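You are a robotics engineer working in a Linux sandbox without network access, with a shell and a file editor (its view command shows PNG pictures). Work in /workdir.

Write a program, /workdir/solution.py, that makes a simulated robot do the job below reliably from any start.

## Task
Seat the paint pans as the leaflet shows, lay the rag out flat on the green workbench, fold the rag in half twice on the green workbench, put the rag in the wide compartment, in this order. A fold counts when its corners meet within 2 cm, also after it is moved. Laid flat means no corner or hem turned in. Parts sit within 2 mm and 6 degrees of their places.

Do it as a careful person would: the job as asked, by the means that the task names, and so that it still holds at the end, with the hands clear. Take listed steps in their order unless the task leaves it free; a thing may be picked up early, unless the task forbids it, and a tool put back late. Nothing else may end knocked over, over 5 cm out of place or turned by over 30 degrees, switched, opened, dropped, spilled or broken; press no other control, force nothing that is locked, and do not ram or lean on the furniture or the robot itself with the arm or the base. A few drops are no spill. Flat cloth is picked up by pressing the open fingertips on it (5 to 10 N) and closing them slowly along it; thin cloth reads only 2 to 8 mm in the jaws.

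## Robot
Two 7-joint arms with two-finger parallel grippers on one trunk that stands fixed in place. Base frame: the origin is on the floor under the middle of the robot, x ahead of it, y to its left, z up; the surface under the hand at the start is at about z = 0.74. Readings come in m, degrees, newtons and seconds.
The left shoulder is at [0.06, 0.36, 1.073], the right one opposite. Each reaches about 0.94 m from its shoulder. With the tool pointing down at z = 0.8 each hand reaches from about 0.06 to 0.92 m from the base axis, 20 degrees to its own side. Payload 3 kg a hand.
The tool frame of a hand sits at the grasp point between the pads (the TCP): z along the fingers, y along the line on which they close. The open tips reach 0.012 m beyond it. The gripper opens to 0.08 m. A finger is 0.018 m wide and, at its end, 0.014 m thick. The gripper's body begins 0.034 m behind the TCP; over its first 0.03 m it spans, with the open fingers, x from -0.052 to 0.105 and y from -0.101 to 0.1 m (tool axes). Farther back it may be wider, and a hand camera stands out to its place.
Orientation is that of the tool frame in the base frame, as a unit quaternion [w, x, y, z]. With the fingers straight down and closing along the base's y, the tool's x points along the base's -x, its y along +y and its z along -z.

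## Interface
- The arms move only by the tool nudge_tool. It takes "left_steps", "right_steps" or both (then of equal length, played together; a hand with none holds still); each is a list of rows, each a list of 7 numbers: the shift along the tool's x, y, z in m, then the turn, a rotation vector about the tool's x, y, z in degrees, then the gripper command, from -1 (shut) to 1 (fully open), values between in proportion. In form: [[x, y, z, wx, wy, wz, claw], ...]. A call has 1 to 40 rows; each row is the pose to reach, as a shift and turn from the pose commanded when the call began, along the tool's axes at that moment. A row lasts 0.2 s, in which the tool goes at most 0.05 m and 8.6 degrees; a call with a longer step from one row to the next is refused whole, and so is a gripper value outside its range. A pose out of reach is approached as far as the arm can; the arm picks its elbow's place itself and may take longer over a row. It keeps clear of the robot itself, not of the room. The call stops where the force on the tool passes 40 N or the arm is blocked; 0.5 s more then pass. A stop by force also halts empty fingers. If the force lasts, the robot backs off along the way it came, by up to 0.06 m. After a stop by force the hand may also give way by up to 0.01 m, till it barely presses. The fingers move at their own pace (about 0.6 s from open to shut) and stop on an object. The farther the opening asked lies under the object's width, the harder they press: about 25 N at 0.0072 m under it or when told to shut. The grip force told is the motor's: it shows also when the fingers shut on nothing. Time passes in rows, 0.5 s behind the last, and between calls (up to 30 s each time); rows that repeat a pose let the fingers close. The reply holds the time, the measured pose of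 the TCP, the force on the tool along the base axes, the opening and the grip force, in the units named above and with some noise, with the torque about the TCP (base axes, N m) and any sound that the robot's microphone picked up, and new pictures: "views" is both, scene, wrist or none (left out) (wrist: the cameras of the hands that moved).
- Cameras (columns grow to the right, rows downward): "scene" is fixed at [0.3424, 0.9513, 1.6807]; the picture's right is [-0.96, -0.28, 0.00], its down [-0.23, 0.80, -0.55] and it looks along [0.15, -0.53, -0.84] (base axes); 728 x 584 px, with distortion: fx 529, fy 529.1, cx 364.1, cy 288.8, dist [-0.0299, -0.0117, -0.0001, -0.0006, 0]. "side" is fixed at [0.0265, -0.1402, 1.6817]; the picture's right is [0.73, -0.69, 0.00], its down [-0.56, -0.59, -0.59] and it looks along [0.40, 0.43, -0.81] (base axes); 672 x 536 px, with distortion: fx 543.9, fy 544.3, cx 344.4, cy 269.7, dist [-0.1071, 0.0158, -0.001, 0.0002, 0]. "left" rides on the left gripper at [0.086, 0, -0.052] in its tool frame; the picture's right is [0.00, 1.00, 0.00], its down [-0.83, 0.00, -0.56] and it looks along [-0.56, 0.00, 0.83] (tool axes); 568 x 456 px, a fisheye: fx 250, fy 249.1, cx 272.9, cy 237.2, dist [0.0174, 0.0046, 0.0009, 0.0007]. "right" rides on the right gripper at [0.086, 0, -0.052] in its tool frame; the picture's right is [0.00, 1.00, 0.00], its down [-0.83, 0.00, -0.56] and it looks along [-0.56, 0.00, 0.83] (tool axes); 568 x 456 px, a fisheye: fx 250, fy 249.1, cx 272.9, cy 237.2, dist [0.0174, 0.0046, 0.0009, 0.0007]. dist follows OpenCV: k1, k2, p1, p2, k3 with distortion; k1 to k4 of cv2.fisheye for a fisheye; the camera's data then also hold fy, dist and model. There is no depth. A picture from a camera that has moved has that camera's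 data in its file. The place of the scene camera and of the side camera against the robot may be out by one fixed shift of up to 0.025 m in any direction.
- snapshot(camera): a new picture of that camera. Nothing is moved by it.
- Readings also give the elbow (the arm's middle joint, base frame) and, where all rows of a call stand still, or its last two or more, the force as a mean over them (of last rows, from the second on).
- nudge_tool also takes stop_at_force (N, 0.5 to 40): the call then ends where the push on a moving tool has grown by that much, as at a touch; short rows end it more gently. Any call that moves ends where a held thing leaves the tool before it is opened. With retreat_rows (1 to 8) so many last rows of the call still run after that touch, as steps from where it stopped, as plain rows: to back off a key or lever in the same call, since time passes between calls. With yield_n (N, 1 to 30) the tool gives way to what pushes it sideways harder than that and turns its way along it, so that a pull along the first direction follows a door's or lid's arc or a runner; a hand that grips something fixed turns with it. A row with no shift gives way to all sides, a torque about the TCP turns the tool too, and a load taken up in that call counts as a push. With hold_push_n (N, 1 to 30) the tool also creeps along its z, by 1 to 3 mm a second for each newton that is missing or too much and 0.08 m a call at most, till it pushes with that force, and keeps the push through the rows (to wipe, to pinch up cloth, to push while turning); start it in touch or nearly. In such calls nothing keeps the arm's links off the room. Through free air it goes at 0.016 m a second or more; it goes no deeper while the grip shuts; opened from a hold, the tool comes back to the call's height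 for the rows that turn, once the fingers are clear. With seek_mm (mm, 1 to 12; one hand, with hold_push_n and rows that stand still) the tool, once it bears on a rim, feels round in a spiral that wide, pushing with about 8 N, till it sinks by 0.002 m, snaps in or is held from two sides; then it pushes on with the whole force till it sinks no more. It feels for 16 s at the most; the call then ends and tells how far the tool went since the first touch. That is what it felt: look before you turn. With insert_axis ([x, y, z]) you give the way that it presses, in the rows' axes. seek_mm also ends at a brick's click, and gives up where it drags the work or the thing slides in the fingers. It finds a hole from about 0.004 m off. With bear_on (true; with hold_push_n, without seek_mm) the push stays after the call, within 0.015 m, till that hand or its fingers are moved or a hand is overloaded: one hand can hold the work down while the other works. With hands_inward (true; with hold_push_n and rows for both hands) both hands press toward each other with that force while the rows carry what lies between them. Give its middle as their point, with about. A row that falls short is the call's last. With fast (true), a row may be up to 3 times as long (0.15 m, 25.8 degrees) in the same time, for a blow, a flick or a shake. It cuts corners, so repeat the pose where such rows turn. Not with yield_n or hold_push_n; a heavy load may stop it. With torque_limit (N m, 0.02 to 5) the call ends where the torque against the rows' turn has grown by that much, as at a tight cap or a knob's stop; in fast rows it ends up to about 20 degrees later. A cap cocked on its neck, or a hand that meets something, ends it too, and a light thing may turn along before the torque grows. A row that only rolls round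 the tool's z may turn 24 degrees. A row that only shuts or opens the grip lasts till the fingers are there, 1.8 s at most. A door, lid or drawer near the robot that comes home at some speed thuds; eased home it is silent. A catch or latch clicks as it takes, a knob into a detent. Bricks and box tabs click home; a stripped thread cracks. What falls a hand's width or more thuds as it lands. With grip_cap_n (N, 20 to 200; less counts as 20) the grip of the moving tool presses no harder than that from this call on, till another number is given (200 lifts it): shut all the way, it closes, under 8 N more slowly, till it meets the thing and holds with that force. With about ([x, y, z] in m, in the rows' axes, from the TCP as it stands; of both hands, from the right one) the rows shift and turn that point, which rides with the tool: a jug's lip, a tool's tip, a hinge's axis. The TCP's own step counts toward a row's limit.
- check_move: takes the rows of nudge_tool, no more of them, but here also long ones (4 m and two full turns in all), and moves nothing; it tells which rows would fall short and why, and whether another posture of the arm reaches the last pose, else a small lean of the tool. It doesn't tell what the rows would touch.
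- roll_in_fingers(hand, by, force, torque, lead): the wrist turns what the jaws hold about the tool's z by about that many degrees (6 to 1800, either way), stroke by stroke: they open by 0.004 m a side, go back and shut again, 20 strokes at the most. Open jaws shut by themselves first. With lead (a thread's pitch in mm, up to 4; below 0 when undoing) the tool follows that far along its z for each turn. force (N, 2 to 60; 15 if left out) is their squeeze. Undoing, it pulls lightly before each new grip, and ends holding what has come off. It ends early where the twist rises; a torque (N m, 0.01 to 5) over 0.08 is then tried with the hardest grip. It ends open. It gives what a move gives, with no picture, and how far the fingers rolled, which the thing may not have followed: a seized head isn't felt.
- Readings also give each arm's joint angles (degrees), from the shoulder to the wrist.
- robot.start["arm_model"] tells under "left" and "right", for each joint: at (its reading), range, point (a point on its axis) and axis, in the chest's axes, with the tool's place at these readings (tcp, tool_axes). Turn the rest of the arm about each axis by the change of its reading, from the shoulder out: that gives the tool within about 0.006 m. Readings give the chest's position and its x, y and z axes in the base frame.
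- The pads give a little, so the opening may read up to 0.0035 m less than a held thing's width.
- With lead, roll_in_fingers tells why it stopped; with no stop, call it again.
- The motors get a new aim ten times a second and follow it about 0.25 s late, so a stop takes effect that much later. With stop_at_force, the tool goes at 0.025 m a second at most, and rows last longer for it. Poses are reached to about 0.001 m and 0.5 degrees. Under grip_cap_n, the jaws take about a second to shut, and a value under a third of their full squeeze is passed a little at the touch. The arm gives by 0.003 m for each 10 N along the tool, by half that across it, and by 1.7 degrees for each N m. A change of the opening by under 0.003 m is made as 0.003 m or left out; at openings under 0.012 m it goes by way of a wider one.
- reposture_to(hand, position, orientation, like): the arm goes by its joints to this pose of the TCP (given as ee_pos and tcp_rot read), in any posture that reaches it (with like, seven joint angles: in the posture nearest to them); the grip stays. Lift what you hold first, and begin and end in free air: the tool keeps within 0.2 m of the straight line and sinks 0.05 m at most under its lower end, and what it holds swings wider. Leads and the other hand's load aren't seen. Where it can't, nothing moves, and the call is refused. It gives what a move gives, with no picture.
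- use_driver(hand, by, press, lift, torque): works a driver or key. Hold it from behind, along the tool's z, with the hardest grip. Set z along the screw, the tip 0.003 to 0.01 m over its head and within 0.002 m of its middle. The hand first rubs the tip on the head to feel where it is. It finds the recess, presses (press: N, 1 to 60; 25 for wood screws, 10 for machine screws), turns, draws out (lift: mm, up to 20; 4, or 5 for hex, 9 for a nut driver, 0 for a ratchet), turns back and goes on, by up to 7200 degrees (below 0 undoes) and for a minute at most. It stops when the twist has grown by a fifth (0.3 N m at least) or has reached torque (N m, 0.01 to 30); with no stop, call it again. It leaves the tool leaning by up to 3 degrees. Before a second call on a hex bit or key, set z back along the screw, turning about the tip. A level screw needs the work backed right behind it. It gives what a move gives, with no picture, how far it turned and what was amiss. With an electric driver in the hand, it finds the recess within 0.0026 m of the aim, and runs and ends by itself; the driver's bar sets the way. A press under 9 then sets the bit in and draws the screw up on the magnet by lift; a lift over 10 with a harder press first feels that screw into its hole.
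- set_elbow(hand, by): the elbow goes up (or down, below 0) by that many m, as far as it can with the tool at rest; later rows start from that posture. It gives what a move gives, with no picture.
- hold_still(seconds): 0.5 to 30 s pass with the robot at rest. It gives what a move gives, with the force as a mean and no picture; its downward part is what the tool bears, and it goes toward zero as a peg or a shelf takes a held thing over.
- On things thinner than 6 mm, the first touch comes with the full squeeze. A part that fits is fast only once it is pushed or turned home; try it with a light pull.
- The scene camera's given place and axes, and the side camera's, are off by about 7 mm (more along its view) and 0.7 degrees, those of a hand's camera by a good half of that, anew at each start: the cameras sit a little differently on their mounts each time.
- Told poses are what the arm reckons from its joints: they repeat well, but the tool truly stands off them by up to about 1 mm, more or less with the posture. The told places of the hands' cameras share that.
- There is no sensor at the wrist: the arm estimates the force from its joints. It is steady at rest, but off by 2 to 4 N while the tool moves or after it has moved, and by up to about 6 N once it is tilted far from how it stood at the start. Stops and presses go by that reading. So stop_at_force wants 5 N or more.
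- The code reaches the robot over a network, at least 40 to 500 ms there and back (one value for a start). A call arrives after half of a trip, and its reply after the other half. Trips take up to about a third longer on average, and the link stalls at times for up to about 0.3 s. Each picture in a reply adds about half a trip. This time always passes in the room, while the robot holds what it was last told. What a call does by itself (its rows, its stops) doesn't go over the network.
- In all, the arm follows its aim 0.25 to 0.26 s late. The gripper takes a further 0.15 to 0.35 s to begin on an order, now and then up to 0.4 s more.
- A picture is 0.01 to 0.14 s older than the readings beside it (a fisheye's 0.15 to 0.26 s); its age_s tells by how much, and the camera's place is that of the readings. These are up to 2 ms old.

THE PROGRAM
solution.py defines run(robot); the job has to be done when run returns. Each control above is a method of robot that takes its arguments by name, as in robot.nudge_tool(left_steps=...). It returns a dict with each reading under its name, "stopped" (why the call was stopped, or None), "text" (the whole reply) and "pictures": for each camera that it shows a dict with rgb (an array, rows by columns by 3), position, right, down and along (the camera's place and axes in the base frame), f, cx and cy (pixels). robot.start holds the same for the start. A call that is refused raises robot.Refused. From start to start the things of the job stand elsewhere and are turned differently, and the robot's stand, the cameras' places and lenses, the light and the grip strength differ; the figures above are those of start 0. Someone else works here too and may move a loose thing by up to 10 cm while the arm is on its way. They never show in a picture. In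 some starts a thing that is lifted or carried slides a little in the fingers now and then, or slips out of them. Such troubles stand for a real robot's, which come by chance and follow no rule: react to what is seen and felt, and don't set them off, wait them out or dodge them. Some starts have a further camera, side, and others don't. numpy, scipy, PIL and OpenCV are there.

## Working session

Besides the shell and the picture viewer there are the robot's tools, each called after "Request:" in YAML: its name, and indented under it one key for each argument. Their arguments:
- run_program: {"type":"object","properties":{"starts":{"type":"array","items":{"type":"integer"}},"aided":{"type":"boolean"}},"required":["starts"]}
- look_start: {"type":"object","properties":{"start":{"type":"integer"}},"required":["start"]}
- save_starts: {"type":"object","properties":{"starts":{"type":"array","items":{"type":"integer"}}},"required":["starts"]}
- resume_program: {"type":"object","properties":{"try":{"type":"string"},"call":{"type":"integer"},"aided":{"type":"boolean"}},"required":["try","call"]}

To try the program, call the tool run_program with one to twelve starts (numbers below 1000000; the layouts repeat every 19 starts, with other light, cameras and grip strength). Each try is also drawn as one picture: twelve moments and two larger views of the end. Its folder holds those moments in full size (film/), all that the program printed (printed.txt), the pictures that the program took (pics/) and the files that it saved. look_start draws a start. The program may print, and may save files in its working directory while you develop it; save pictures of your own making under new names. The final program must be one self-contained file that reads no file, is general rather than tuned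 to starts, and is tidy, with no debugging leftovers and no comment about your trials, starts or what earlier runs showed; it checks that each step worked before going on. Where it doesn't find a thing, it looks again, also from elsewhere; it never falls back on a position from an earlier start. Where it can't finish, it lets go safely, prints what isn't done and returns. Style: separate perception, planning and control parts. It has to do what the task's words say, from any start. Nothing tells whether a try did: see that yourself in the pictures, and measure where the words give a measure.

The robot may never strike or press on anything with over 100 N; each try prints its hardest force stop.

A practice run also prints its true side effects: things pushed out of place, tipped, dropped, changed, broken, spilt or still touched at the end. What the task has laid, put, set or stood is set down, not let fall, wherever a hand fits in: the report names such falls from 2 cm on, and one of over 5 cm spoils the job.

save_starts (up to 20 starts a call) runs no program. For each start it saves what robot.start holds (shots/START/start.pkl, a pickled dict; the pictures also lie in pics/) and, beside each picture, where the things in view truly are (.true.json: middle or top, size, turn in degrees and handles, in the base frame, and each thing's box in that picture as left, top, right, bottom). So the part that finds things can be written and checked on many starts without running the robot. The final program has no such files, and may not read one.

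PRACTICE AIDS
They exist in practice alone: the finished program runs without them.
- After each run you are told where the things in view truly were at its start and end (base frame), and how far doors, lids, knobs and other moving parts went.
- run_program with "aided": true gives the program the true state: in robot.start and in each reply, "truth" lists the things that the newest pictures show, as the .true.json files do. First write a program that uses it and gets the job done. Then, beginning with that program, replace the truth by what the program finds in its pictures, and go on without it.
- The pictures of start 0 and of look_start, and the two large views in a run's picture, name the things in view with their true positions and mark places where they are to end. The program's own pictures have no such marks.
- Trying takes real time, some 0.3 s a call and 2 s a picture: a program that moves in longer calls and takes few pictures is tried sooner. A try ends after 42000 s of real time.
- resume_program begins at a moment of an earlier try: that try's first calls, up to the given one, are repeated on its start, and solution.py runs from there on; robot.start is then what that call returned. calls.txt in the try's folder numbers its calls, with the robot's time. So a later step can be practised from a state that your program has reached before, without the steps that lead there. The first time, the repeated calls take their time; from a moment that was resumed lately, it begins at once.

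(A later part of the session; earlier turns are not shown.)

```bash
cd /workdir && wc -l src/*.py dev/*.py && cat build.sh go.sh && cat src/a_head.py src/b_geometry.py src/c_view.py
```

```text
    57 src/a_head.py
   125 src/b_geometry.py
    86 src/c_view.py
   231 src/d_paint.py
   202 src/e_rag.py
   166 src/g_plan_paint.py
   215 src/h_plan_rag.py
   150 src/i_plan_fold.py
   118 src/k_arms.py
   293 src/m_pans.py
   179 src/n_rag.py
   181 src/o_rag_work.py
    35 src/z_job.py
    20 dev/b1.py
   180 dev/base0.py
    15 dev/cal_test.py
    78 dev/cam0.py
    31 dev/dbg.py
    16 dev/e1.py
    12 dev/e2.py
    25 dev/e3.py
    25 dev/ears.py
    12 dev/flat_data.py
    31 dev/hooks_pan.py
    61 dev/hooks_rag.py
    23 dev/lib.py
     6 dev/p1.py
    17 dev/p2.py
    17 dev/plan_test.py
    12 dev/q1.py
     5 dev/q2.py
     6 dev/q3.py
     7 dev/q4.py
     5 dev/q5.py
     5 dev/r1.py
    21 dev/r2.py
    23 dev/ragdraw.py
     3 dev/states.py
     5 dev/t1.py
    13 dev/t2.py
     4 dev/t3.py
    17 dev/u1.py
    35 dev/u2.py
    18 dev/u3.py
    27 dev/u4.py
     5 dev/x1.py
    14 dev/x2.py
    33 dev/x3.py
    30 dev/x4.py
    11 dev/x_common.py
    35 dev/x_fold.py
    96 dev/x_q.py
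  3037 total
#!/bin/bash
# ./build.sh            -> final solution.py ;  ./build.sh dev/x.py -> with dev hooks
cd /workdir; if [ -z "$1" ]; then cat src/*.py > solution.py; else cat src/*.py dev/dbg.py "$@" > solution.py; fi; python -c "import ast;ast.parse(open('solution.py').read())"
#!/bin/bash
# go.sh "files" 'body of run'
cd /workdir; printf 'def run(robot):\n    %s\n' "$2" > /tmp/run.py; ./build.sh dev/hooks_rag.py dev/states.py $1 /tmp/run.py
"""Seats the paint pans, then lays out, folds and stows the rag.

Parts: geometry, perception, planning, control, and the job that ties them together.
Lengths are in metres, angles in degrees, and places in the base frame unless said otherwise.
"""
from dataclasses import dataclass, replace
from itertools import permutations, product

import cv2
import numpy as np
from scipy import ndimage
from scipy.optimize import least_squares, linear_sum_assignment
from scipy.spatial.transform import Rotation

# The robot.
SIDES = {"left": 1, "right": -1}
BENCH_GUESS = 0.74
MAX_OPENING = 0.08
TIP_REACH = 0.012
WRIST_LENGTH = 0.207
FINGER_WIDTH = 0.018
FINGER_PROFILE = ((0.0, 0.014), (0.015, 0.014), (0.031, 0.026), (0.046, 0.026))  # height, thickness
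BODY_SPANS = (((-0.052, 0.035), (-0.101, 0.101)), ((0.035, 0.105), (-0.045, 0.045)))  # x, y
CAMERA_PLACE = np.array([0.086, 0.0, -0.052])
CAMERA_AXIS = np.array([-0.563, 0.0, 0.826])

# A pan, in a frame on the middle of its top face with x along its length.
PAN_SIZE = np.array([0.046, 0.028, 0.014])
PAINT_HALF = np.array([0.02125, 0.0123])

# The paint set, in the frame of the tray: on its top face, amid the swatches, x toward the leaflet.
# Each well lies behind the swatch of its colour; they are listed in the leaflet's order.
SWATCH_HALF = np.array([0.0061, 0.0128])
SWATCHES = np.array([[x, 0.034 * k, 0.0] for x in (0.051, -0.051) for k in range(-2, 3)])
WELLS = SWATCHES + [0.0348, 0.0001, 0.0]
WELL_HALF = np.array([0.0236, 0.0146])
TRAY_LOW, TRAY_HIGH = np.array([-0.084, -0.089]), np.array([0.144, 0.089])
BENCH_LEVEL, BOARD_LEVEL, FLOOR_LEVEL, RIM_LEVEL = -0.0205, -0.0115, -0.0055, 0.0125
COMPARTMENT_MIDDLE = np.array([0.030, 0.2105, FLOOR_LEVEL])
COMPARTMENT_HALF = np.array([0.113, 0.112])
BOARD = (np.array([-0.227, -0.1325, BENCH_LEVEL]), np.array([0.163, 0.3675, BOARD_LEVEL]))
BOX = (np.array([-0.0925, -0.0975, BOARD_LEVEL]), np.array([0.1525, 0.3325, RIM_LEVEL]))
LEAFLET = (np.array([0.205, -0.128, BENCH_LEVEL]), np.array([0.45, 0.36, 0.2]))
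RAIL_WIDTH, RAIL_LEVEL, WALL = 0.012, 0.0005, 0.009

# The rag.
RAG_SIDE = 0.315
RAG_THICKNESS = 0.00125
LOOSE_LAYER = 0.002


class Unfinished(Exception):
    """A step could not be done."""


class Setback(Exception):
    """The rag has come out of shape or out of the fingers, and has to be laid out anew."""


# ======================================================================================
# Geometry
# ======================================================================================

UP = np.array([0.0, 0.0, 1.0])


def length(vector):
    return float(np.linalg.norm(vector))


def unit(vector):
    return np.asarray(vector, float) / (length(vector) + 1e-12)


def heading(vector):
    return float(np.degrees(np.arctan2(vector[1], vector[0])))


def toward(angle):
    return np.array([np.cos(np.radians(angle)), np.sin(np.radians(angle))])


def square_to(vector):
    return np.array([-vector[1], vector[0]])


def crossing(first, second):
    """Where two lines meet, each given by a point and a direction."""
    steps = np.linalg.lstsq(np.transpose([first[1], -second[1]]), second[0] - first[0], rcond=None)[0]
    return first[0] + steps[0] * first[1]


def at_height(point, z):
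    return np.array([point[0], point[1], z])


def wrapped(angle, middle=0.0, period=360.0):
    """The angle, changed by whole periods, that lies nearest to middle."""
    return (angle - middle + period / 2) % period - period / 2 + middle


def turned(rotation_vector):
    return Rotation.from_rotvec(rotation_vector, degrees=True).as_matrix()


@dataclass(frozen=True)
class Frame:
    """A place and three axes, which are the columns of a matrix."""
    origin: np.ndarray
    axes: np.ndarray

    @staticmethod
    def level(origin, yaw):
        return Frame(np.asarray(origin, float), turned(UP * yaw))

    @property
    def yaw(self):
        return heading(self.axes[:, 0])

    @property
    def tilt(self):
        return float(np.degrees(np.arccos(min(1.0, abs(self.axes[2, 2])))))

    def to_base(self, points):
        return self.origin + np.asarray(points) @ self.axes.T

    def to_local(self, points):
        return (np.asarray(points) - self.origin) @ self.axes

    def moved(self, shift, turn=(0.0, 0.0, 0.0)):
        """This frame shifted and turned along its own axes."""
        return Frame(self.to_base(shift), self.axes @ turned(turn))

    def carrying(self, other):
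        return Frame(self.to_base(other.origin), self.axes @ other.axes)

    def inverse(self):
        return Frame(-self.origin @ self.axes, self.axes.T)


@dataclass(frozen=True)
class Pose:
    """A pose of a hand. At yaw 0 it closes along y and its camera looks along x.

    The yaw is not wrapped, so it also tells which way round the wrist has turned. The lean is
    a level vector: the direction in which the top of the hand leans, and by how many degrees.
    An opening of None leaves the fingers as they are.
    """
    position: np.ndarray
    yaw: float
    lean: tuple = (0.0, 0.0)
    opening: float = None

    @staticmethod
    def of(frame, near_yaw, opening=None):
        back = -frame.axes[:, 2]
        lean = unit(back[:2]) * frame.tilt
        upright = turned([lean[1], -lean[0], 0.0]) @ frame.axes
        return Pose(frame.origin, wrapped(heading(-upright[:, 0]), near_yaw), lean, opening)

    @property
    def frame(self):
        upright = turned(UP * self.yaw) @ np.diag([-1.0, 1.0, -1.0])
        return Frame(np.asarray(self.position, float), turned([-self.lean[1], self.lean[0], 0.0]) @ upright)

    def shifted(self, shift):
        return replace(self, position=self.position + np.asarray(shift))

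    def backed(self, distance):
        return self.shifted(-distance * self.frame.axes[:, 2])

    def at(self, z):
        return replace(self, position=at_height(self.position, z))

    def opened(self, opening):
        return replace(self, opening=opening)

    def blend(self, other, share):
        def mix(a, b):
            return np.asarray(a) + (np.asarray(b) - np.asarray(a)) * share
        return Pose(mix(self.position, other.position), float(mix(self.yaw, other.yaw)),
                    mix(self.lean, other.lean), other.opening)


# ======================================================================================
# Perception: pictures
# ======================================================================================

class Mount:
    """How far a camera sits off its told pose: a shift and a turn along its own axes."""

    def __init__(self):
        self.error = np.zeros(6)


class View:
    """A picture from a hand's fisheye camera, with the means to relate it to places."""

    def __init__(self, picture, mount):
        self.rgb = np.asarray(picture["rgb"], np.float32)
        left, _, right = np.linalg.svd(np.array([picture[key] for key in ("right", "down", "along")], float).T)
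        self.told = Frame(np.array(picture["position"], float), left @ right)
        self.focal = np.array([picture["f"], picture.get("fy", picture["f"])])
        self.middle = np.array([picture["cx"], picture["cy"]])
        self.lens = np.array([*picture.get("dist", [0.0] * 4)[3::-1], 1.0])
        self.mount = mount

    @property
    def camera(self):
        return self.told.moved(self.mount.error[:3], self.mount.error[3:])

    def project(self, points):
        local = self.camera.to_local(points)
        radius = np.hypot(local[..., 0], local[..., 1]) + 1e-12
        angle = np.arctan2(radius, local[..., 2])
        spread = angle * np.polyval(self.lens, angle ** 2) / radius
        return local[..., :2] * spread[..., None] * self.focal + self.middle

    def rays(self, pixels):
        flat = (np.asarray(pixels, float) - self.middle) / self.focal
        radius = np.linalg.norm(flat, axis=-1, keepdims=True) + 1e-12
        angle = radius
        for _ in range(5):
            angle = radius / np.polyval(self.lens, angle ** 2)
        return np.concatenate([flat * np.sin(angle) / radius, np.cos(angle)], -1) @ self.camera.axes.T

    def on_plane(self, pixels, frame):
        """Where the rays of these pixels meet the frame's xy plane, in that frame."""
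        eye, rays = frame.to_local(self.camera.origin), self.rays(pixels) @ frame.axes
        return eye - rays * (eye[2] / rays[..., 2:])

    def colours(self, points):
        pixels = self.project(points).astype(np.float32)
        rows = pixels.reshape(-1, pixels.shape[-2], 2)
        colours = cv2.remap(self.rgb, rows[..., 0], rows[..., 1], cv2.INTER_CUBIC)
        return np.maximum(colours, 0.0).reshape(*pixels.shape[:-1], 3)

    def shows(self, points):
        """Whether the points lie within the picture and above the gripper's body in it."""
        pixels = self.project(points)
        local = self.camera.to_local(points)
        height, width = self.rgb.shape[:2]
        return ((pixels > 2).all(-1) & (pixels < [width - 3, height - 3]).all(-1)
                & (np.linalg.norm((pixels - self.middle) / self.focal, axis=-1) < 1.1)
                & (local[..., 1] < 0.85 * local[..., 2]))


class Grid:
    """A level raster: its rows run along x and its columns along y."""

    def __init__(self, middle, half, z, step):
        self.step, self.z = step, z
        self.corner = np.asarray(middle[:2], float) - half
        self.shape = tuple(np.round(2 * np.broadcast_to(half, 2) / step).astype(int))

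    def points(self):
        return self.place(np.moveaxis(np.indices(self.shape), 0, -1))

    def place(self, cells):
        flat = self.corner + np.asarray(cells, float) * self.step
        return np.concatenate([flat, np.full(flat.shape[:-1] + (1,), self.z)], -1)

    def cell(self, points):
        return (np.asarray(points)[..., :2] - self.corner) / self.step

    def read(self, image, points):
        cells = np.moveaxis(self.cell(points), -1, 0)
        return ndimage.map_coordinates(image.astype(np.float32), cells.reshape(2, -1), order=1).reshape(cells.shape[1:])
```

```bash
cd /workdir && cat src/e_rag.py
```

```text
# ======================================================================================
# Perception: the bench and the rag
# ======================================================================================

@dataclass(frozen=True)
class Area:
    """A level rectangle, between two corners in a frame."""
    frame: Frame
    low: np.ndarray
    high: np.ndarray

    @property
    def z(self):
        return float(self.frame.origin[2])

    def place(self, x, y):
        return self.frame.to_base([x, y, 0.0])

    def edge(self, from_front):
        """A frame on the right-hand edge, with y pointing inward."""
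        return self.frame.moved([self.low[0] + from_front, self.low[1], 0.0])

    def holds(self, points, margin=0.0):
        local = self.frame.to_local(points)[..., :2]
        return ((local > self.low + margin) & (local < self.high - margin)).all(-1)


def warmth(image):
    """Below zero for the green bench, above zero for cream cloth and wood."""
    return (2 * image[..., 0] - image[..., 1] - image[..., 2]) / (image.sum(-1) + 10)


def paleness(image):
    """Higher for cream cloth than for wood."""
    return 2.5 * image[..., 2] / (image.sum(-1) + 10)


def disc(radius):
    return cv2.getStructuringElement(cv2.MORPH_ELLIPSE, (2 * radius + 1,) * 2)


def largest_patch(mask):
    labels, count = ndimage.label(mask)
    return labels == 1 + np.bincount(labels.ravel(), minlength=2)[1:].argmax() if count else mask


def find_bench(view, board):
    """The free part of the bench's top beside the paint board, or None."""
    frame = board.moved([0.0, BOARD[0][1], BENCH_LEVEL])
    grid = Grid(frame.to_base([0.0, -0.3, 0.0]), 0.55, frame.origin[2], 0.003)
    points = grid.points()
    local = frame.to_local(points)
    image = view.colours(points)
    seen = view.shows(points) & (local[..., 1] < 0)
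    hue = cv2.GaussianBlur(image / (image.sum(-1, keepdims=True) + 10), (0, 0), 1.0)
    beside = hue[seen & (abs(local[..., :2] - [0.0, -0.2]) < 0.17).all(-1)]
    if not len(beside):
        return None
    greenness = beside[:, 1] - beside[:, 0]
    top = np.median(beside[greenness >= np.percentile(greenness, 60)], axis=0)
    green = (seen & (np.linalg.norm(hue - top, axis=-1) < 0.04)).astype(np.uint8)
    green = largest_patch(cv2.morphologyEx(green, cv2.MORPH_OPEN, disc(3)) > 0)
    if green.sum() * grid.step ** 2 < 0.1:
        return None
    return Area(frame, np.percentile(local[green, :2], 0.3, axis=0), np.array([local[green, 0].max(), 0.0]))


@dataclass(frozen=True)
class Corner:
    """A point of the rag's outline, with the directions in which its two sides leave it.

    Its trust, from 0 to 1, tells how much it looks like a true corner that lies open.
    """
    point: np.ndarray
    sides: np.ndarray
    trust: float

    @property
    def inward(self):
        return unit(self.sides.sum(0))

    @property
    def angle(self):
        return float(np.degrees(np.arccos(np.clip(self.sides[0] @ self.sides[1], -1, 1))))


class Cloth:
    """The rag as one picture from above shows it, laid onto a level just over the area that it lies on."""

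    STEP = 0.001

    def __init__(self, view, area, layers=1, tone=warmth):
        self.area = area
        self.grid = Grid(view.camera.origin, 0.4, area.z + layers * LOOSE_LAYER, self.STEP)
        points = self.grid.points()
        image = view.colours(points)
        local = view.camera.to_local(points)
        seen = view.shows(points) & (local[..., 1] < 0.3 * local[..., 2]) & area.holds(points, 0.004)
        tones, shade = cv2.GaussianBlur(tone(image), (0, 0), 1.0), image[..., 0]
        ground = seen & (tones <= np.percentile(tones[seen], 35))
        lift = tones - np.median(tones[ground])
        mask = (seen & ((lift > 0.115) | (lift > 0.05) & (shade > 1.6 * np.median(shade[ground])))).astype(np.uint8)
        mask = largest_patch(cv2.morphologyEx(mask, cv2.MORPH_OPEN, disc(2)) > 0).astype(np.uint8)
        self.mask = self._sharpened(mask, shade, seen)
        red = (image[..., 0] - image[..., 1]) / (image.sum(-1) + 10)
        self.stripes = self.mask & (red > 0.085)
        self.size = float(self.mask.sum()) * self.STEP ** 2
        self.cut_off = bool((cv2.dilate(self.mask.astype(np.uint8), disc(3)).astype(bool) & ~seen).any())
        outlines = cv2.findContours(self.mask.astype(np.uint8), cv2.RETR_EXTERNAL, cv2.CHAIN_APPROX_NONE)[0]
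        self.outline = self._resampled(max(outlines, key=len)[:, 0, ::-1]) if self.size > 0.002 else None

    @property
    def middle(self):
        return self.grid.place(ndimage.center_of_mass(self.mask))[:2]

    @staticmethod
    def _sharpened(mask, shade, seen):
        """Mends the notches of paint stains, and puts the edge midway between cloth and bench."""
        def local_mean(weights, spread):
            weights = weights.astype(np.float32)
            return cv2.GaussianBlur(shade * weights, (0, 0), spread) / (cv2.GaussianBlur(weights, (0, 0), spread) + 1e-6)

        hull = cv2.morphologyEx(mask, cv2.MORPH_CLOSE, disc(18))
        core, near = cv2.erode(mask, disc(3)) > 0, cv2.dilate(hull, disc(3)) > 0
        cloth, bench = local_mean(core, 12), local_mean(seen & ~near, 12)
        mask = core | (near & seen & (shade > bench + 0.42 * (cloth - bench)))
        return ndimage.binary_fill_holes(largest_patch(cv2.morphologyEx(mask.astype(np.uint8), cv2.MORPH_OPEN, disc(1)) > 0))

    def _resampled(self, cells):
        """The outline as points a step apart."""
        points = ndimage.gaussian_filter1d(self.grid.place(cells)[:, :2], 1.5, axis=0, mode="wrap")
        way = np.concatenate([[0.0], np.cumsum(np.linalg.norm(np.diff(points, axis=0), axis=1))])
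        return np.transpose([np.interp(np.arange(0, way[-1], self.STEP), way, values) for values in points.T])

    def corners(self):
        """The places where the outline juts out."""
        ahead, behind = (np.roll(self.outline, shift, axis=0) - self.outline for shift in (-28, 28))
        sharpness = (ahead * behind).sum(1) / np.linalg.norm(ahead, axis=1) / np.linalg.norm(behind, axis=1)
        juts = self.grid.read(self.mask, self.outline + (ahead + behind) / 4) > 0.5
        sharpness = np.where(juts, sharpness, -1.0)
        peaks = (sharpness == ndimage.maximum_filter1d(sharpness, 41, mode="wrap")) & (sharpness > -0.75)
        return [self._corner(index) for index in np.flatnonzero(peaks)]

    def _corner(self, index):
        middles, sides, bends = [], [], []
        for way in (1, -1):
            run = self.outline.take(index + way * np.arange(5, 46), axis=0, mode="wrap")
            _, spreads, axes = np.linalg.svd(run - run.mean(0))
            middles.append(run.mean(0))
            sides.append(axes[0] * np.sign(axes[0] @ (run[-1] - run[0])))
            bends.append(spreads[1] / np.sqrt(len(run)))
        point = self.outline[index]
        tip = crossing(*zip(middles, sides))
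        blunt = length(tip - point)
        corner = Corner(tip if blunt < 0.006 else point, np.array(sides), 0.0)
        square = np.exp(-(max(0.0, corner.angle - 92, 0.5 * (84 - corner.angle)) / 16) ** 2)
        crisp = np.exp(-(max(bends) / 0.003) ** 2 - (max(0.0, blunt - 0.003) / 0.008) ** 2)
        stripe = max(self._stripe_along(corner.point, a, b) for a, b in (sides, sides[::-1]))
        return replace(corner, trust=float(square * crisp * (0.35 + 0.65 * stripe)))

    def _stripe_along(self, point, side, other):
        """How fully a stripe runs beside this side of a corner, as it does along a hem."""
        across = unit(other - (other @ side) * side)
        spots = (point + np.linspace(0.012, 0.045, 12)[:, None, None] * side
                 + np.linspace(0.006, 0.05, 45)[:, None] * across)
        red = self.grid.read(self.stripes, spots) > 0.5
        return float((red[:, 8:32].any(1) & ~red[:, :4].any(1)).mean())

    def box(self):
        """The corners of the least rectangle round the rag."""
        return cv2.boxPoints(cv2.minAreaRect((self.outline * 1000).astype(np.float32))).astype(float) / 1000

    def quad(self):
        """Where the four sides of the outline would meet, in turn, judged by their stretches near each corner."""
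        box, points = self.box(), []
        for k, corner in enumerate(box):
            lines = []
            for neighbour in (box[k - 1], box[(k + 1) % 4]):
                along = unit(neighbour - corner)
                local = (self.outline - corner) @ np.transpose([along, square_to(along)])
                run = local[(local[:, 0] > 0.024) & (local[:, 0] < 0.075) & (abs(local[:, 1]) < 0.024)]
                slope, offset = np.polyfit(*run.T, 1) if len(run) > 20 else (0.0, 0.0)
                lines.append((corner + offset * square_to(along), along + slope * square_to(along)))
            points.append(crossing(*lines))
        return np.array(points)

    def frame(self, near_yaw):
        """A frame on the ground in the middle of the rag, along its sides."""
        box = self.box()
        return Frame.level(at_height(box.mean(0), self.area.z), wrapped(heading(box[1] - box[0]), near_yaw, 90))

    def reach(self, frame):
        """How far the cloth extends from a frame on it along its y, across a band."""
        places = np.meshgrid(np.linspace(-0.035, 0.035, 25), np.arange(0.0, RAG_SIDE, self.STEP), [0.0])
        covered = self.grid.read(self.mask, frame.to_base(np.stack(places, -1)[:, :, 0]))
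        return float(np.median(covered.sum(0)) - 0.5) * self.STEP

    def gaps(self, points):
        """How far points lie from the outline."""
        return np.linalg.norm(np.asarray(points)[:, None] - self.outline, axis=-1).min(1)
```

```bash
cd /workdir && cat src/h_plan_rag.py src/i_plan_fold.py
```

```text
# ======================================================================================
# Planning: the rag
# ======================================================================================

# Ways of laying hanging cloth down. Each station: advance, height of the TCP over the bench, lean.
# They set out shallowly, so that the lower end is drawn along and does not tuck under.
HEM_LAY = ((-0.235, 0.32, 27), (-0.225, 0.295, 27), (-0.125, 0.26, 18), (-0.025, 0.16, 9), (0.105, 0.05, 0), (0.115, 0.02, 0))
LONG_LAY = ((-0.235, 0.385, 29), (-0.225, 0.36, 29), (-0.105, 0.265, 18), (-0.015, 0.17, 9), (0.105, 0.05, 0), (0.115, 0.02, 0))
SETBACK = 0.022


def overhead(point, height, yaw=0.0):
    """The pose whose camera looks straight down on a point, with the fingers out of the way."""
    pose = Pose(np.zeros(3), yaw, 16 * toward(yaw), MAX_OPENING)
    return pose.shifted(point + UP * height - pose.frame.to_base(CAMERA_PLACE))


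def within_reach(hand, shoulder, pose, period=360.0):
    """The pose with its yaw in the wrist's range, or None if the arm can't take it."""
    offset = (pose.position - shoulder)[:2]
    easiest = heading(offset) + (-45 if hand == "left" else 45)
    yaw = wrapped(pose.yaw, easiest, period)
    return replace(pose, yaw=yaw) if abs(yaw - easiest) < 148 and 0.365 < length(offset) < 0.8 else None


def hands_apart(poses):
    """The gap between the bodies of the two grippers."""
    left, right = poses.values()
    return min(float(Block(a.frame, (-0.052, -0.101, -0.1), (0.105, 0.101, -0.034)).distance(
        b.frame.to_base(hand_points(MAX_OPENING))).min()) for a, b in ((left, right), (right, left)))


@dataclass(frozen=True)
class Hold:
    """Both hands facing each other across a middle. At angle 0 the left one is on the +y side.

    The splay leans them apart; the lean tips both along the direction of the angle.
    """
    middle: np.ndarray
    angle: float
    half: float
    splay: float = 0.0
    lean: float = 0.0

    @staticmethod
    def of(poses):
        left, right = poses["left"], poses["right"]
        line = (left.position - right.position)[:2]
        return Hold((left.position + right.position) / 2, wrapped(heading(line) - 90), length(line) / 2, float(left.lean @ unit(line)))

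    def poses(self, opening=None):
        forward = toward(self.angle)
        across = square_to(forward)
        return {hand: Pose(self.middle + at_height(side * self.half * across, 0.0), self.angle - 90 * side,
                           self.lean * forward + side * self.splay * across, opening)
                for hand, side in (("left", 1), ("right", -1))}

    def at(self, z):
        return replace(self, middle=at_height(self.middle, z))

    def swung_to(self, other):
        """The holds on the way to another one, close enough to keep the hands' distance."""
        count = 1 + int(abs(other.angle - self.angle) / 12)
        return [replace(other, middle=self.middle + (other.middle - self.middle) * share,
                        angle=self.angle + (other.angle - self.angle) * share) for share in np.arange(1, count + 1) / count]

    def laying(self, stations, way, bench):
        """The holds that lay the cloth from here, forward if way is 1 and backward if it is -1."""
        return [replace(self, middle=at_height(self.middle[:2] + way * advance * toward(self.angle), bench + height),
                        lean=way * lean) for advance, height, lean in stations]


def paths_of(holds, opening=None):
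    return {hand: [hold.poses(opening)[hand] for hold in holds] for hand in ("left", "right")}


@dataclass(frozen=True)
class Pinch:
    """Where one hand or both take the rag, and on which side of them its free edge lies."""
    poses: dict
    outward: np.ndarray
    score: float
    is_hem: bool = False


def hem_pose(corner, other, z):
    """The pose that takes a corner closing across the side that leads toward the other one."""
    along = max(corner.sides, key=lambda side: side @ (other.point - corner.point))
    inward = square_to(along) * np.sign(square_to(along) @ corner.inward)
    setback = max(SETBACK, 0.005 + 0.048 / np.tan(np.radians(np.clip(corner.angle, 45, 89))))
    return Pose(at_height(corner.point + setback * along + 0.029 * inward, z), heading(along), opening=0.043), inward


def end_pose(cloth, corner, along, z):
    """The pose nearest to a jutting end that has both fingers on the cloth, closing across a line."""
    across = square_to(along)
    pads = np.array([a * along + b * across for a in (-0.012, 0.0, 0.012) for b in (-0.028, -0.018, 0.018, 0.028)])
    steps = sorted(product(np.arange(0.022, 0.09, 0.003), np.arange(-0.045, 0.046, 0.003)), key=length)
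    spots = corner.point + np.array(steps) @ np.array([along, across])
    on_cloth = cloth.grid.read(cloth.mask, spots[:, None] + pads).min(1) > 0.5
    return Pose(at_height(spots[on_cloth.argmax()], z), heading(along), opening=0.046) if on_cloth.any() else None


def is_under_forearm(poses, shoulders):
    """Whether the left hand stands where the right arm has to pass low over it."""
    if len(poses) < 2:
        return False
    arm = unit((poses["right"].position - shoulders["right"])[:2])
    offset = (poses["left"].position - poses["right"].position)[:2]
    return offset @ arm < -0.06 and offset @ square_to(arm) < 0.175


def paired(left, right, shoulders):
    """The two poses fitted to the arms, leaning apart if they must, or None."""
    line = unit(left.position - right.position)[:2]
    for splay in (0.0, 12.0):
        poses = {hand: within_reach(hand, shoulders[hand], replace(pose, lean=side * splay * line))
                 for hand, pose, side in (("left", left, 1), ("right", right, -1))}
        if None not in poses.values() and hands_apart(poses) > 0.015:
            return poses
    return None


def hem_pinch(left, right, shoulders, z):
    """The way to take two corners as the ends of one hem, or None."""
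    span, angle = length(left.point - right.point), wrapped(heading(left.point - right.point) - 90)
    if not 0.17 < span < RAG_SIDE + 0.03 or abs(angle) > 100:
        return None
    (left_pose, left_in), (right_pose, right_in) = hem_pose(left, right, z), hem_pose(right, left, z)
    poses = paired(left_pose, right_pose, shoulders)
    if poses is None:
        return None
    askew = np.array([wrapped(left_pose.yaw - angle + 90), wrapped(right_pose.yaw - angle - 90)])
    fit = np.exp(-(askew @ askew) / 55 ** 2 - (max(0.0, RAG_SIDE - 0.012 - span) / 0.11) ** 2 - (angle / 300) ** 2)
    fit *= 1.0 if left_in @ right_in > 0 else 0.3
    return Pinch(poses, -unit(left_in + right_in), float(fit * np.sqrt((left.trust + 0.06) * (right.trust + 0.06))), True)


def stretch_pinch(cloth, left, right, shoulders, z):
    """The way to take any two ends of the rag and stretch it between them, or None."""
    line, span = unit(left.point - right.point), length(left.point - right.point)
    angle = wrapped(heading(line) - 90)
    if span < 0.14 or abs(angle) > 100 or left.inward @ line > -0.2 or right.inward @ line < 0.2:
        return None
    ends = end_pose(cloth, left, unit(left.inward - 2 * line), z), end_pose(cloth, right, unit(right.inward + 2 * line), z)
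    poses = None if None in ends else paired(*ends, shoulders)
    if poses is None:
        return None
    aside = (cloth.outline - left.point) @ square_to(line)
    outward = square_to(line) * (1 if aside.max() < -aside.min() else -1)
    is_long_fold = span > RAG_SIDE + 0.03 and min(aside.max(), -aside.min()) < 0.06
    worth = min(span, RAG_SIDE) / RAG_SIDE * ((left.trust + 0.15) * (right.trust + 0.15)) ** 0.25
    return Pinch(poses, outward, float(0.25 * worth * np.exp(-(angle / 200) ** 2) * (0.3 if is_long_fold else 1.0)))


def lone_pinches(cloth, corner, shoulders, z):
    """Ways for one hand to take an end of the rag."""
    pose = end_pose(cloth, corner, corner.inward, z)
    for hand, shoulder in shoulders.items():
        reached = pose and within_reach(hand, shoulder, pose, period=180)
        if reached:
            yield Pinch({hand: reached}, -corner.inward, 0.01 * (1 + corner.trust))


def plan_opening(cloth, shoulders, obstacles, z, last_outward, missed):
    """The pinch most likely to open the rag further: by a hem if one shows, else by two ends.

    Of like hems the one is preferred that hung free the last time, since that lands clean.
    Places where the fingers have just missed the cloth are shunned.
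    """
    def merit(pinch):
        value = pinch.score * (1 - 0.15 * (pinch.outward @ last_outward))
        for hand, pose in pinch.poses.items():
            reach = length((pose.position - shoulders[hand])[:2])
            value *= np.exp(-(max(0.0, reach - 0.75, 0.41 - reach) / 0.06) ** 2)
            value *= 0.35 ** sum(length(pose.position - place) < 0.02 for place in missed)
        return value * (0.4 if is_under_forearm(pinch.poses, shoulders) else 1.0)

    def has_room(pinch):
        return all(cloth.area.holds(pose.position, 0.03) and clearance(pose, obstacles) > 0.005 for pose in pinch.poses.values())

    corners = cloth.corners()
    pinches = [pinch for corner in corners for pinch in lone_pinches(cloth, corner, shoulders, z)]
    for left, right in permutations(corners, 2):
        pinches += [hem_pinch(left, right, shoulders, z), stretch_pinch(cloth, left, right, shoulders, z)]
    return max(filter(has_room, filter(None, pinches)), key=merit, default=None)


def side_lengths(corners):
    return np.linalg.norm(np.roll(corners, 1, axis=0) - corners, axis=1)


def skew(corners):
    """By how much the diagonals differ."""
    return float(np.ptp(np.linalg.norm(corners[:2] - corners[2:], axis=1)))


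def is_flat(cloth):
    """Whether the rag has its whole size, straight sides and sharp corners, so that nothing is turned in."""
    quad = cloth.quad()
    hems = np.concatenate([quad + share * (np.roll(quad, 1, axis=0) - quad) for share in np.linspace(0.1, 0.9, 40)])
    return (cloth.size > 0.97 * RAG_SIDE ** 2 and side_lengths(quad).min() > RAG_SIDE - 0.016 and skew(quad) < 0.015
            and cloth.gaps(hems).max() < 0.012 and cloth.gaps(quad).max() < 0.009)


def turned_corners(cloth):
    """Of a rag that lies open but for its corners: where the faulty ones belong, and how far the outline is from there."""
    box = cloth.box()
    gaps = cloth.gaps(box)
    if cloth.size < 0.965 * RAG_SIDE ** 2 or abs(side_lengths(box) - RAG_SIDE).max() > 0.012 or gaps.max() > 0.034:
        return []
    faulty = (gaps > 0.015) | (cloth.gaps(cloth.quad()) >= 0.009)
    return list(zip(box[faulty], gaps[faulty]))


# ======================================================================================
# Planning: sliding, folding and stowing the rag
# ======================================================================================

# The first fold hangs the rag by its middle line and lays it down: advance, height, lean.
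FOLD_LAY = ((-0.15, 0.18, 0), (-0.13, 0.16, 0), (-0.05, 0.125, 0), (0.02, 0.06, 10), (0.07, 0.03, 20))
# The second fold turns one end over like a page: share of the way, height, outward lean.
FOLD_ARC = ((0.04, 0.03, 30), (0.25, 0.075, 15), (0.5, 0.09, 0), (0.75, 0.065, -15), (0.92, 0.03, -25), (1.0, 0.016, -25))
# The folded rag hangs by its four corners and is laid along a diagonal of the compartment.
STOW_LAY = ((-0.133, 0.25, 15), (-0.123, 0.205, 15), (-0.033, 0.165, 25), (0.037, 0.09, 30), (0.074, 0.046, 30))
# The way of the under fingertip round the bench's edge: inward, height.
ROUND_EDGE = ((-0.05, 0.05), (-0.05, -0.036), (-0.014, -0.036), (-0.01, -0.01), (-0.006, 0.002))
RELEASE = ((0.005, 0.0, 0.02), (0.015, 0.002, 0.03), (0.02, 0.005, 0.03), (0.05, 0.03, 0.03))  # advance, rise, opening
RELEASE_CREEP = 0.006
HALF_SIDE, HALF_DIAGONAL = RAG_SIDE / 2, RAG_SIDE / np.sqrt(2)
SLIDE_OPENING = 0.07
STRIP_JUT, PAD_JUT = 0.028, 0.038


@dataclass(frozen=True)
class Slide:
    """A move of cloth over the bench under pressing fingers: a pivot goes to a goal, and all turns about it."""
    poses: dict
    pivot: np.ndarray
    goal: np.ndarray
    turn: float

    def path(self, pose):
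        """The poses, a short step apart, of a hand that sets out from this one."""
        shift = at_height(self.goal - self.pivot, 0.0)
        radius = max(length((start.position - self.pivot)[:2]) for start in self.poses.values())
        count = 1 + int(max((length(shift) + radius * np.radians(abs(self.turn))) / 0.008, abs(self.turn) / 5))
        return [replace(pose, position=self.pivot + share * shift + turned(UP * share * self.turn) @ (pose.position - self.pivot),
                        yaw=pose.yaw + share * self.turn) for share in np.arange(1, count + 1) / count]


@dataclass(frozen=True)
class EdgeGrasp:
    """A grasp of cloth that juts over the bench's edge, with one finger under it and one over it.

    Its frame lies on the edge, with y along the cloth. The swing leans the hand along the edge.
    """
    hand: str
    frame: Frame
    yaw: float
    swing: float = 0.0

    def pose(self, inward, height, lean=35.0, opening=None):
        """The pose with the tip of the under finger at this place. A lean over zero tips the hand outward."""
        pose = Pose(np.zeros(3), self.frame.yaw + self.yaw, (self.frame.axes @ [self.swing, -lean, 0.0])[:2], opening)
        _, closing, along = pose.frame.axes.T
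        closing = closing * np.sign(closing @ self.frame.axes[:, 1])
        return pose.shifted(self.frame.to_base([0.0, inward, height]) - TIP_REACH * along + closing * (opening or 0.002) / 2)

    def way_in(self):
        return [self.pose(*place, opening=MAX_OPENING) for place in ROUND_EDGE]

    def closing(self):
        """The poses that shut the fingers while the under one stands still."""
        return [self.pose(*ROUND_EDGE[-1], opening=opening) for opening in (*np.linspace(0.072, 0.014, 8), 0.0, 0.0)]

    def arc(self, far_end, span):
        """The poses that bring the held end of a strip of this span onto its far end, which lies so far inward."""
        start = ROUND_EDGE[-1][0]
        way = 2 * (far_end - start) - span - RELEASE_CREEP
        return [self.pose(start + share * way, height, lean) for share, height, lean in FOLD_ARC]


def has_shape(cloth, long, short, slack):
    """Whether the rag's outline is a rectangle with these sides, so that its layers lie true on each other."""
    quad = cloth.quad()
    misfit = abs(np.sort(side_lengths(quad)) - [short, short, long, long]).max()
    return misfit < slack and skew(quad) < 0.015 and cloth.size > 0.92 * long * short


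def plan_corner_slide(middle, corner, jut, edge, z):
    """The next turn of the open rag toward having this corner jut over the edge, and whether it is the last."""
    middle = at_height(middle, z)
    angle = wrapped(heading(corner - middle[:2]) + 90, edge.yaw)
    if abs(angle - edge.yaw) < 60:
        goal = edge.to_base([0.0, length(corner - middle[:2]) - jut, 0.0])
        return Slide(Hold(middle, angle, 0.145).poses(SLIDE_OPENING), middle, goal, edge.yaw - angle), True
    way = np.sign(edge.yaw - angle)
    start = wrapped(angle, edge.yaw - 15 * way, 90)
    goal = edge.to_base([0.03, HALF_DIAGONAL + 0.02, 0.0])
    return Slide(Hold(middle, start, 0.145).poses(SLIDE_OPENING), middle, goal, edge.yaw + 45 * way - start), False


def plan_corner_draw(jut, edge, z):
    """The pose of shut fingers that guard a jutting corner, and the slide that draws it through under them."""
    guard = Pose(at_height(edge.to_base([0.0, 0.007, 0.0]), z), edge.yaw + 90, opening=0.0)
    pull = Pose(at_height(edge.to_base([0.0, 2 * HALF_DIAGONAL - jut - 0.065, 0.0]), z), edge.yaw - 90, opening=0.045)
    return guard, Slide({"left": pull}, pull.position, pull.position + (jut + 0.022) * edge.axes[:, 1], 0.0)


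def plan_first_fold(cloth, z):
    """The hold on the two ends of the line along which the rag is halved."""
    quad = cloth.quad()
    middles = (quad + np.roll(quad, 1, axis=0)) / 2
    holds = [Hold(at_height((a + b) / 2, z), wrapped(heading(a - b) - 90, 0.0, 180), length(a - b) / 2 - SETBACK)
             for a, b in (middles[::2], middles[1::2])]
    return min(holds, key=lambda hold: abs(hold.angle))


def strip_line(strip, way, edge):
    """The frame at the far end of the once folded rag, on the line along which it is taken near its open side."""
    frame = strip.frame(edge.yaw)
    return frame.moved([-0.029 * way, strip.reach(frame), 0.0])


def plan_strip_slide(line, way, edge, z):
    """The slide that lets the near end of the strip jut over the edge, or None if it does."""
    goal = edge.to_base([0.0, RAG_SIDE - STRIP_JUT, 0.0])
    off = edge.to_local(line.to_base([0.0, -RAG_SIDE, 0.0])) + [0.0, STRIP_JUT, 0.0]
    if abs(off[0]) < 0.015 and abs(off[1]) < 0.007 and abs(line.yaw - edge.yaw) < 4:
        return None
    hold = Hold(at_height(line.to_base([0.029 * way, -HALF_SIDE, 0.0]), z), line.yaw, 0.095)
    return Slide(hold.poses(SLIDE_OPENING), line.origin, goal, edge.yaw - line.yaw)


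def on_edge(frame, edge):
    """The frame moved along its y to where it meets the edge."""
    return frame.moved([0.0, -edge.to_local(frame.origin)[1] / (frame.axes[:, 1] @ edge.axes[:, 1]), 0.0])


def pad_diagonal(pad, corner_heading):
    """The frame in the middle of the twice folded rag whose y points away from its four corners."""
    return pad.frame(corner_heading + 45).moved(np.zeros(3), UP * 45)


def plan_pad_slide(diagonal, edge, shoulder, z):
    """The slide that lets the four corners jut over the edge, or None if they do."""
    goal, turn = edge.to_base([0.0, HALF_DIAGONAL / 2 - PAD_JUT, 0.0]), wrapped(edge.yaw - diagonal.yaw)
    off = edge.to_local(diagonal.origin) - edge.to_local(goal)
    if abs(off[0]) < 0.015 and abs(off[1]) < 0.006 and abs(turn) < 6:
        return None
    yaw = wrapped(diagonal.yaw + 45, heading(goal - shoulder) - 45 - turn / 2, 90)
    return Slide({"left": Pose(at_height(diagonal.origin, z), yaw, opening=SLIDE_OPENING)}, diagonal.origin, goal, turn)


def compartment(tray):
    return Area(tray.moved(COMPARTMENT_MIDDLE), -COMPARTMENT_HALF, COMPARTMENT_HALF)


def plan_stow(tray):
    """The poses that lay the hanging pad into the compartment, toward the corner nearest the left arm."""
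    line = compartment(tray).frame.moved(np.zeros(3), UP * 135)
    return [Pose(line.to_base([advance, 0.0, height]), line.yaw - 270, lean * toward(line.yaw)) for advance, height, lean in STOW_LAY]
```

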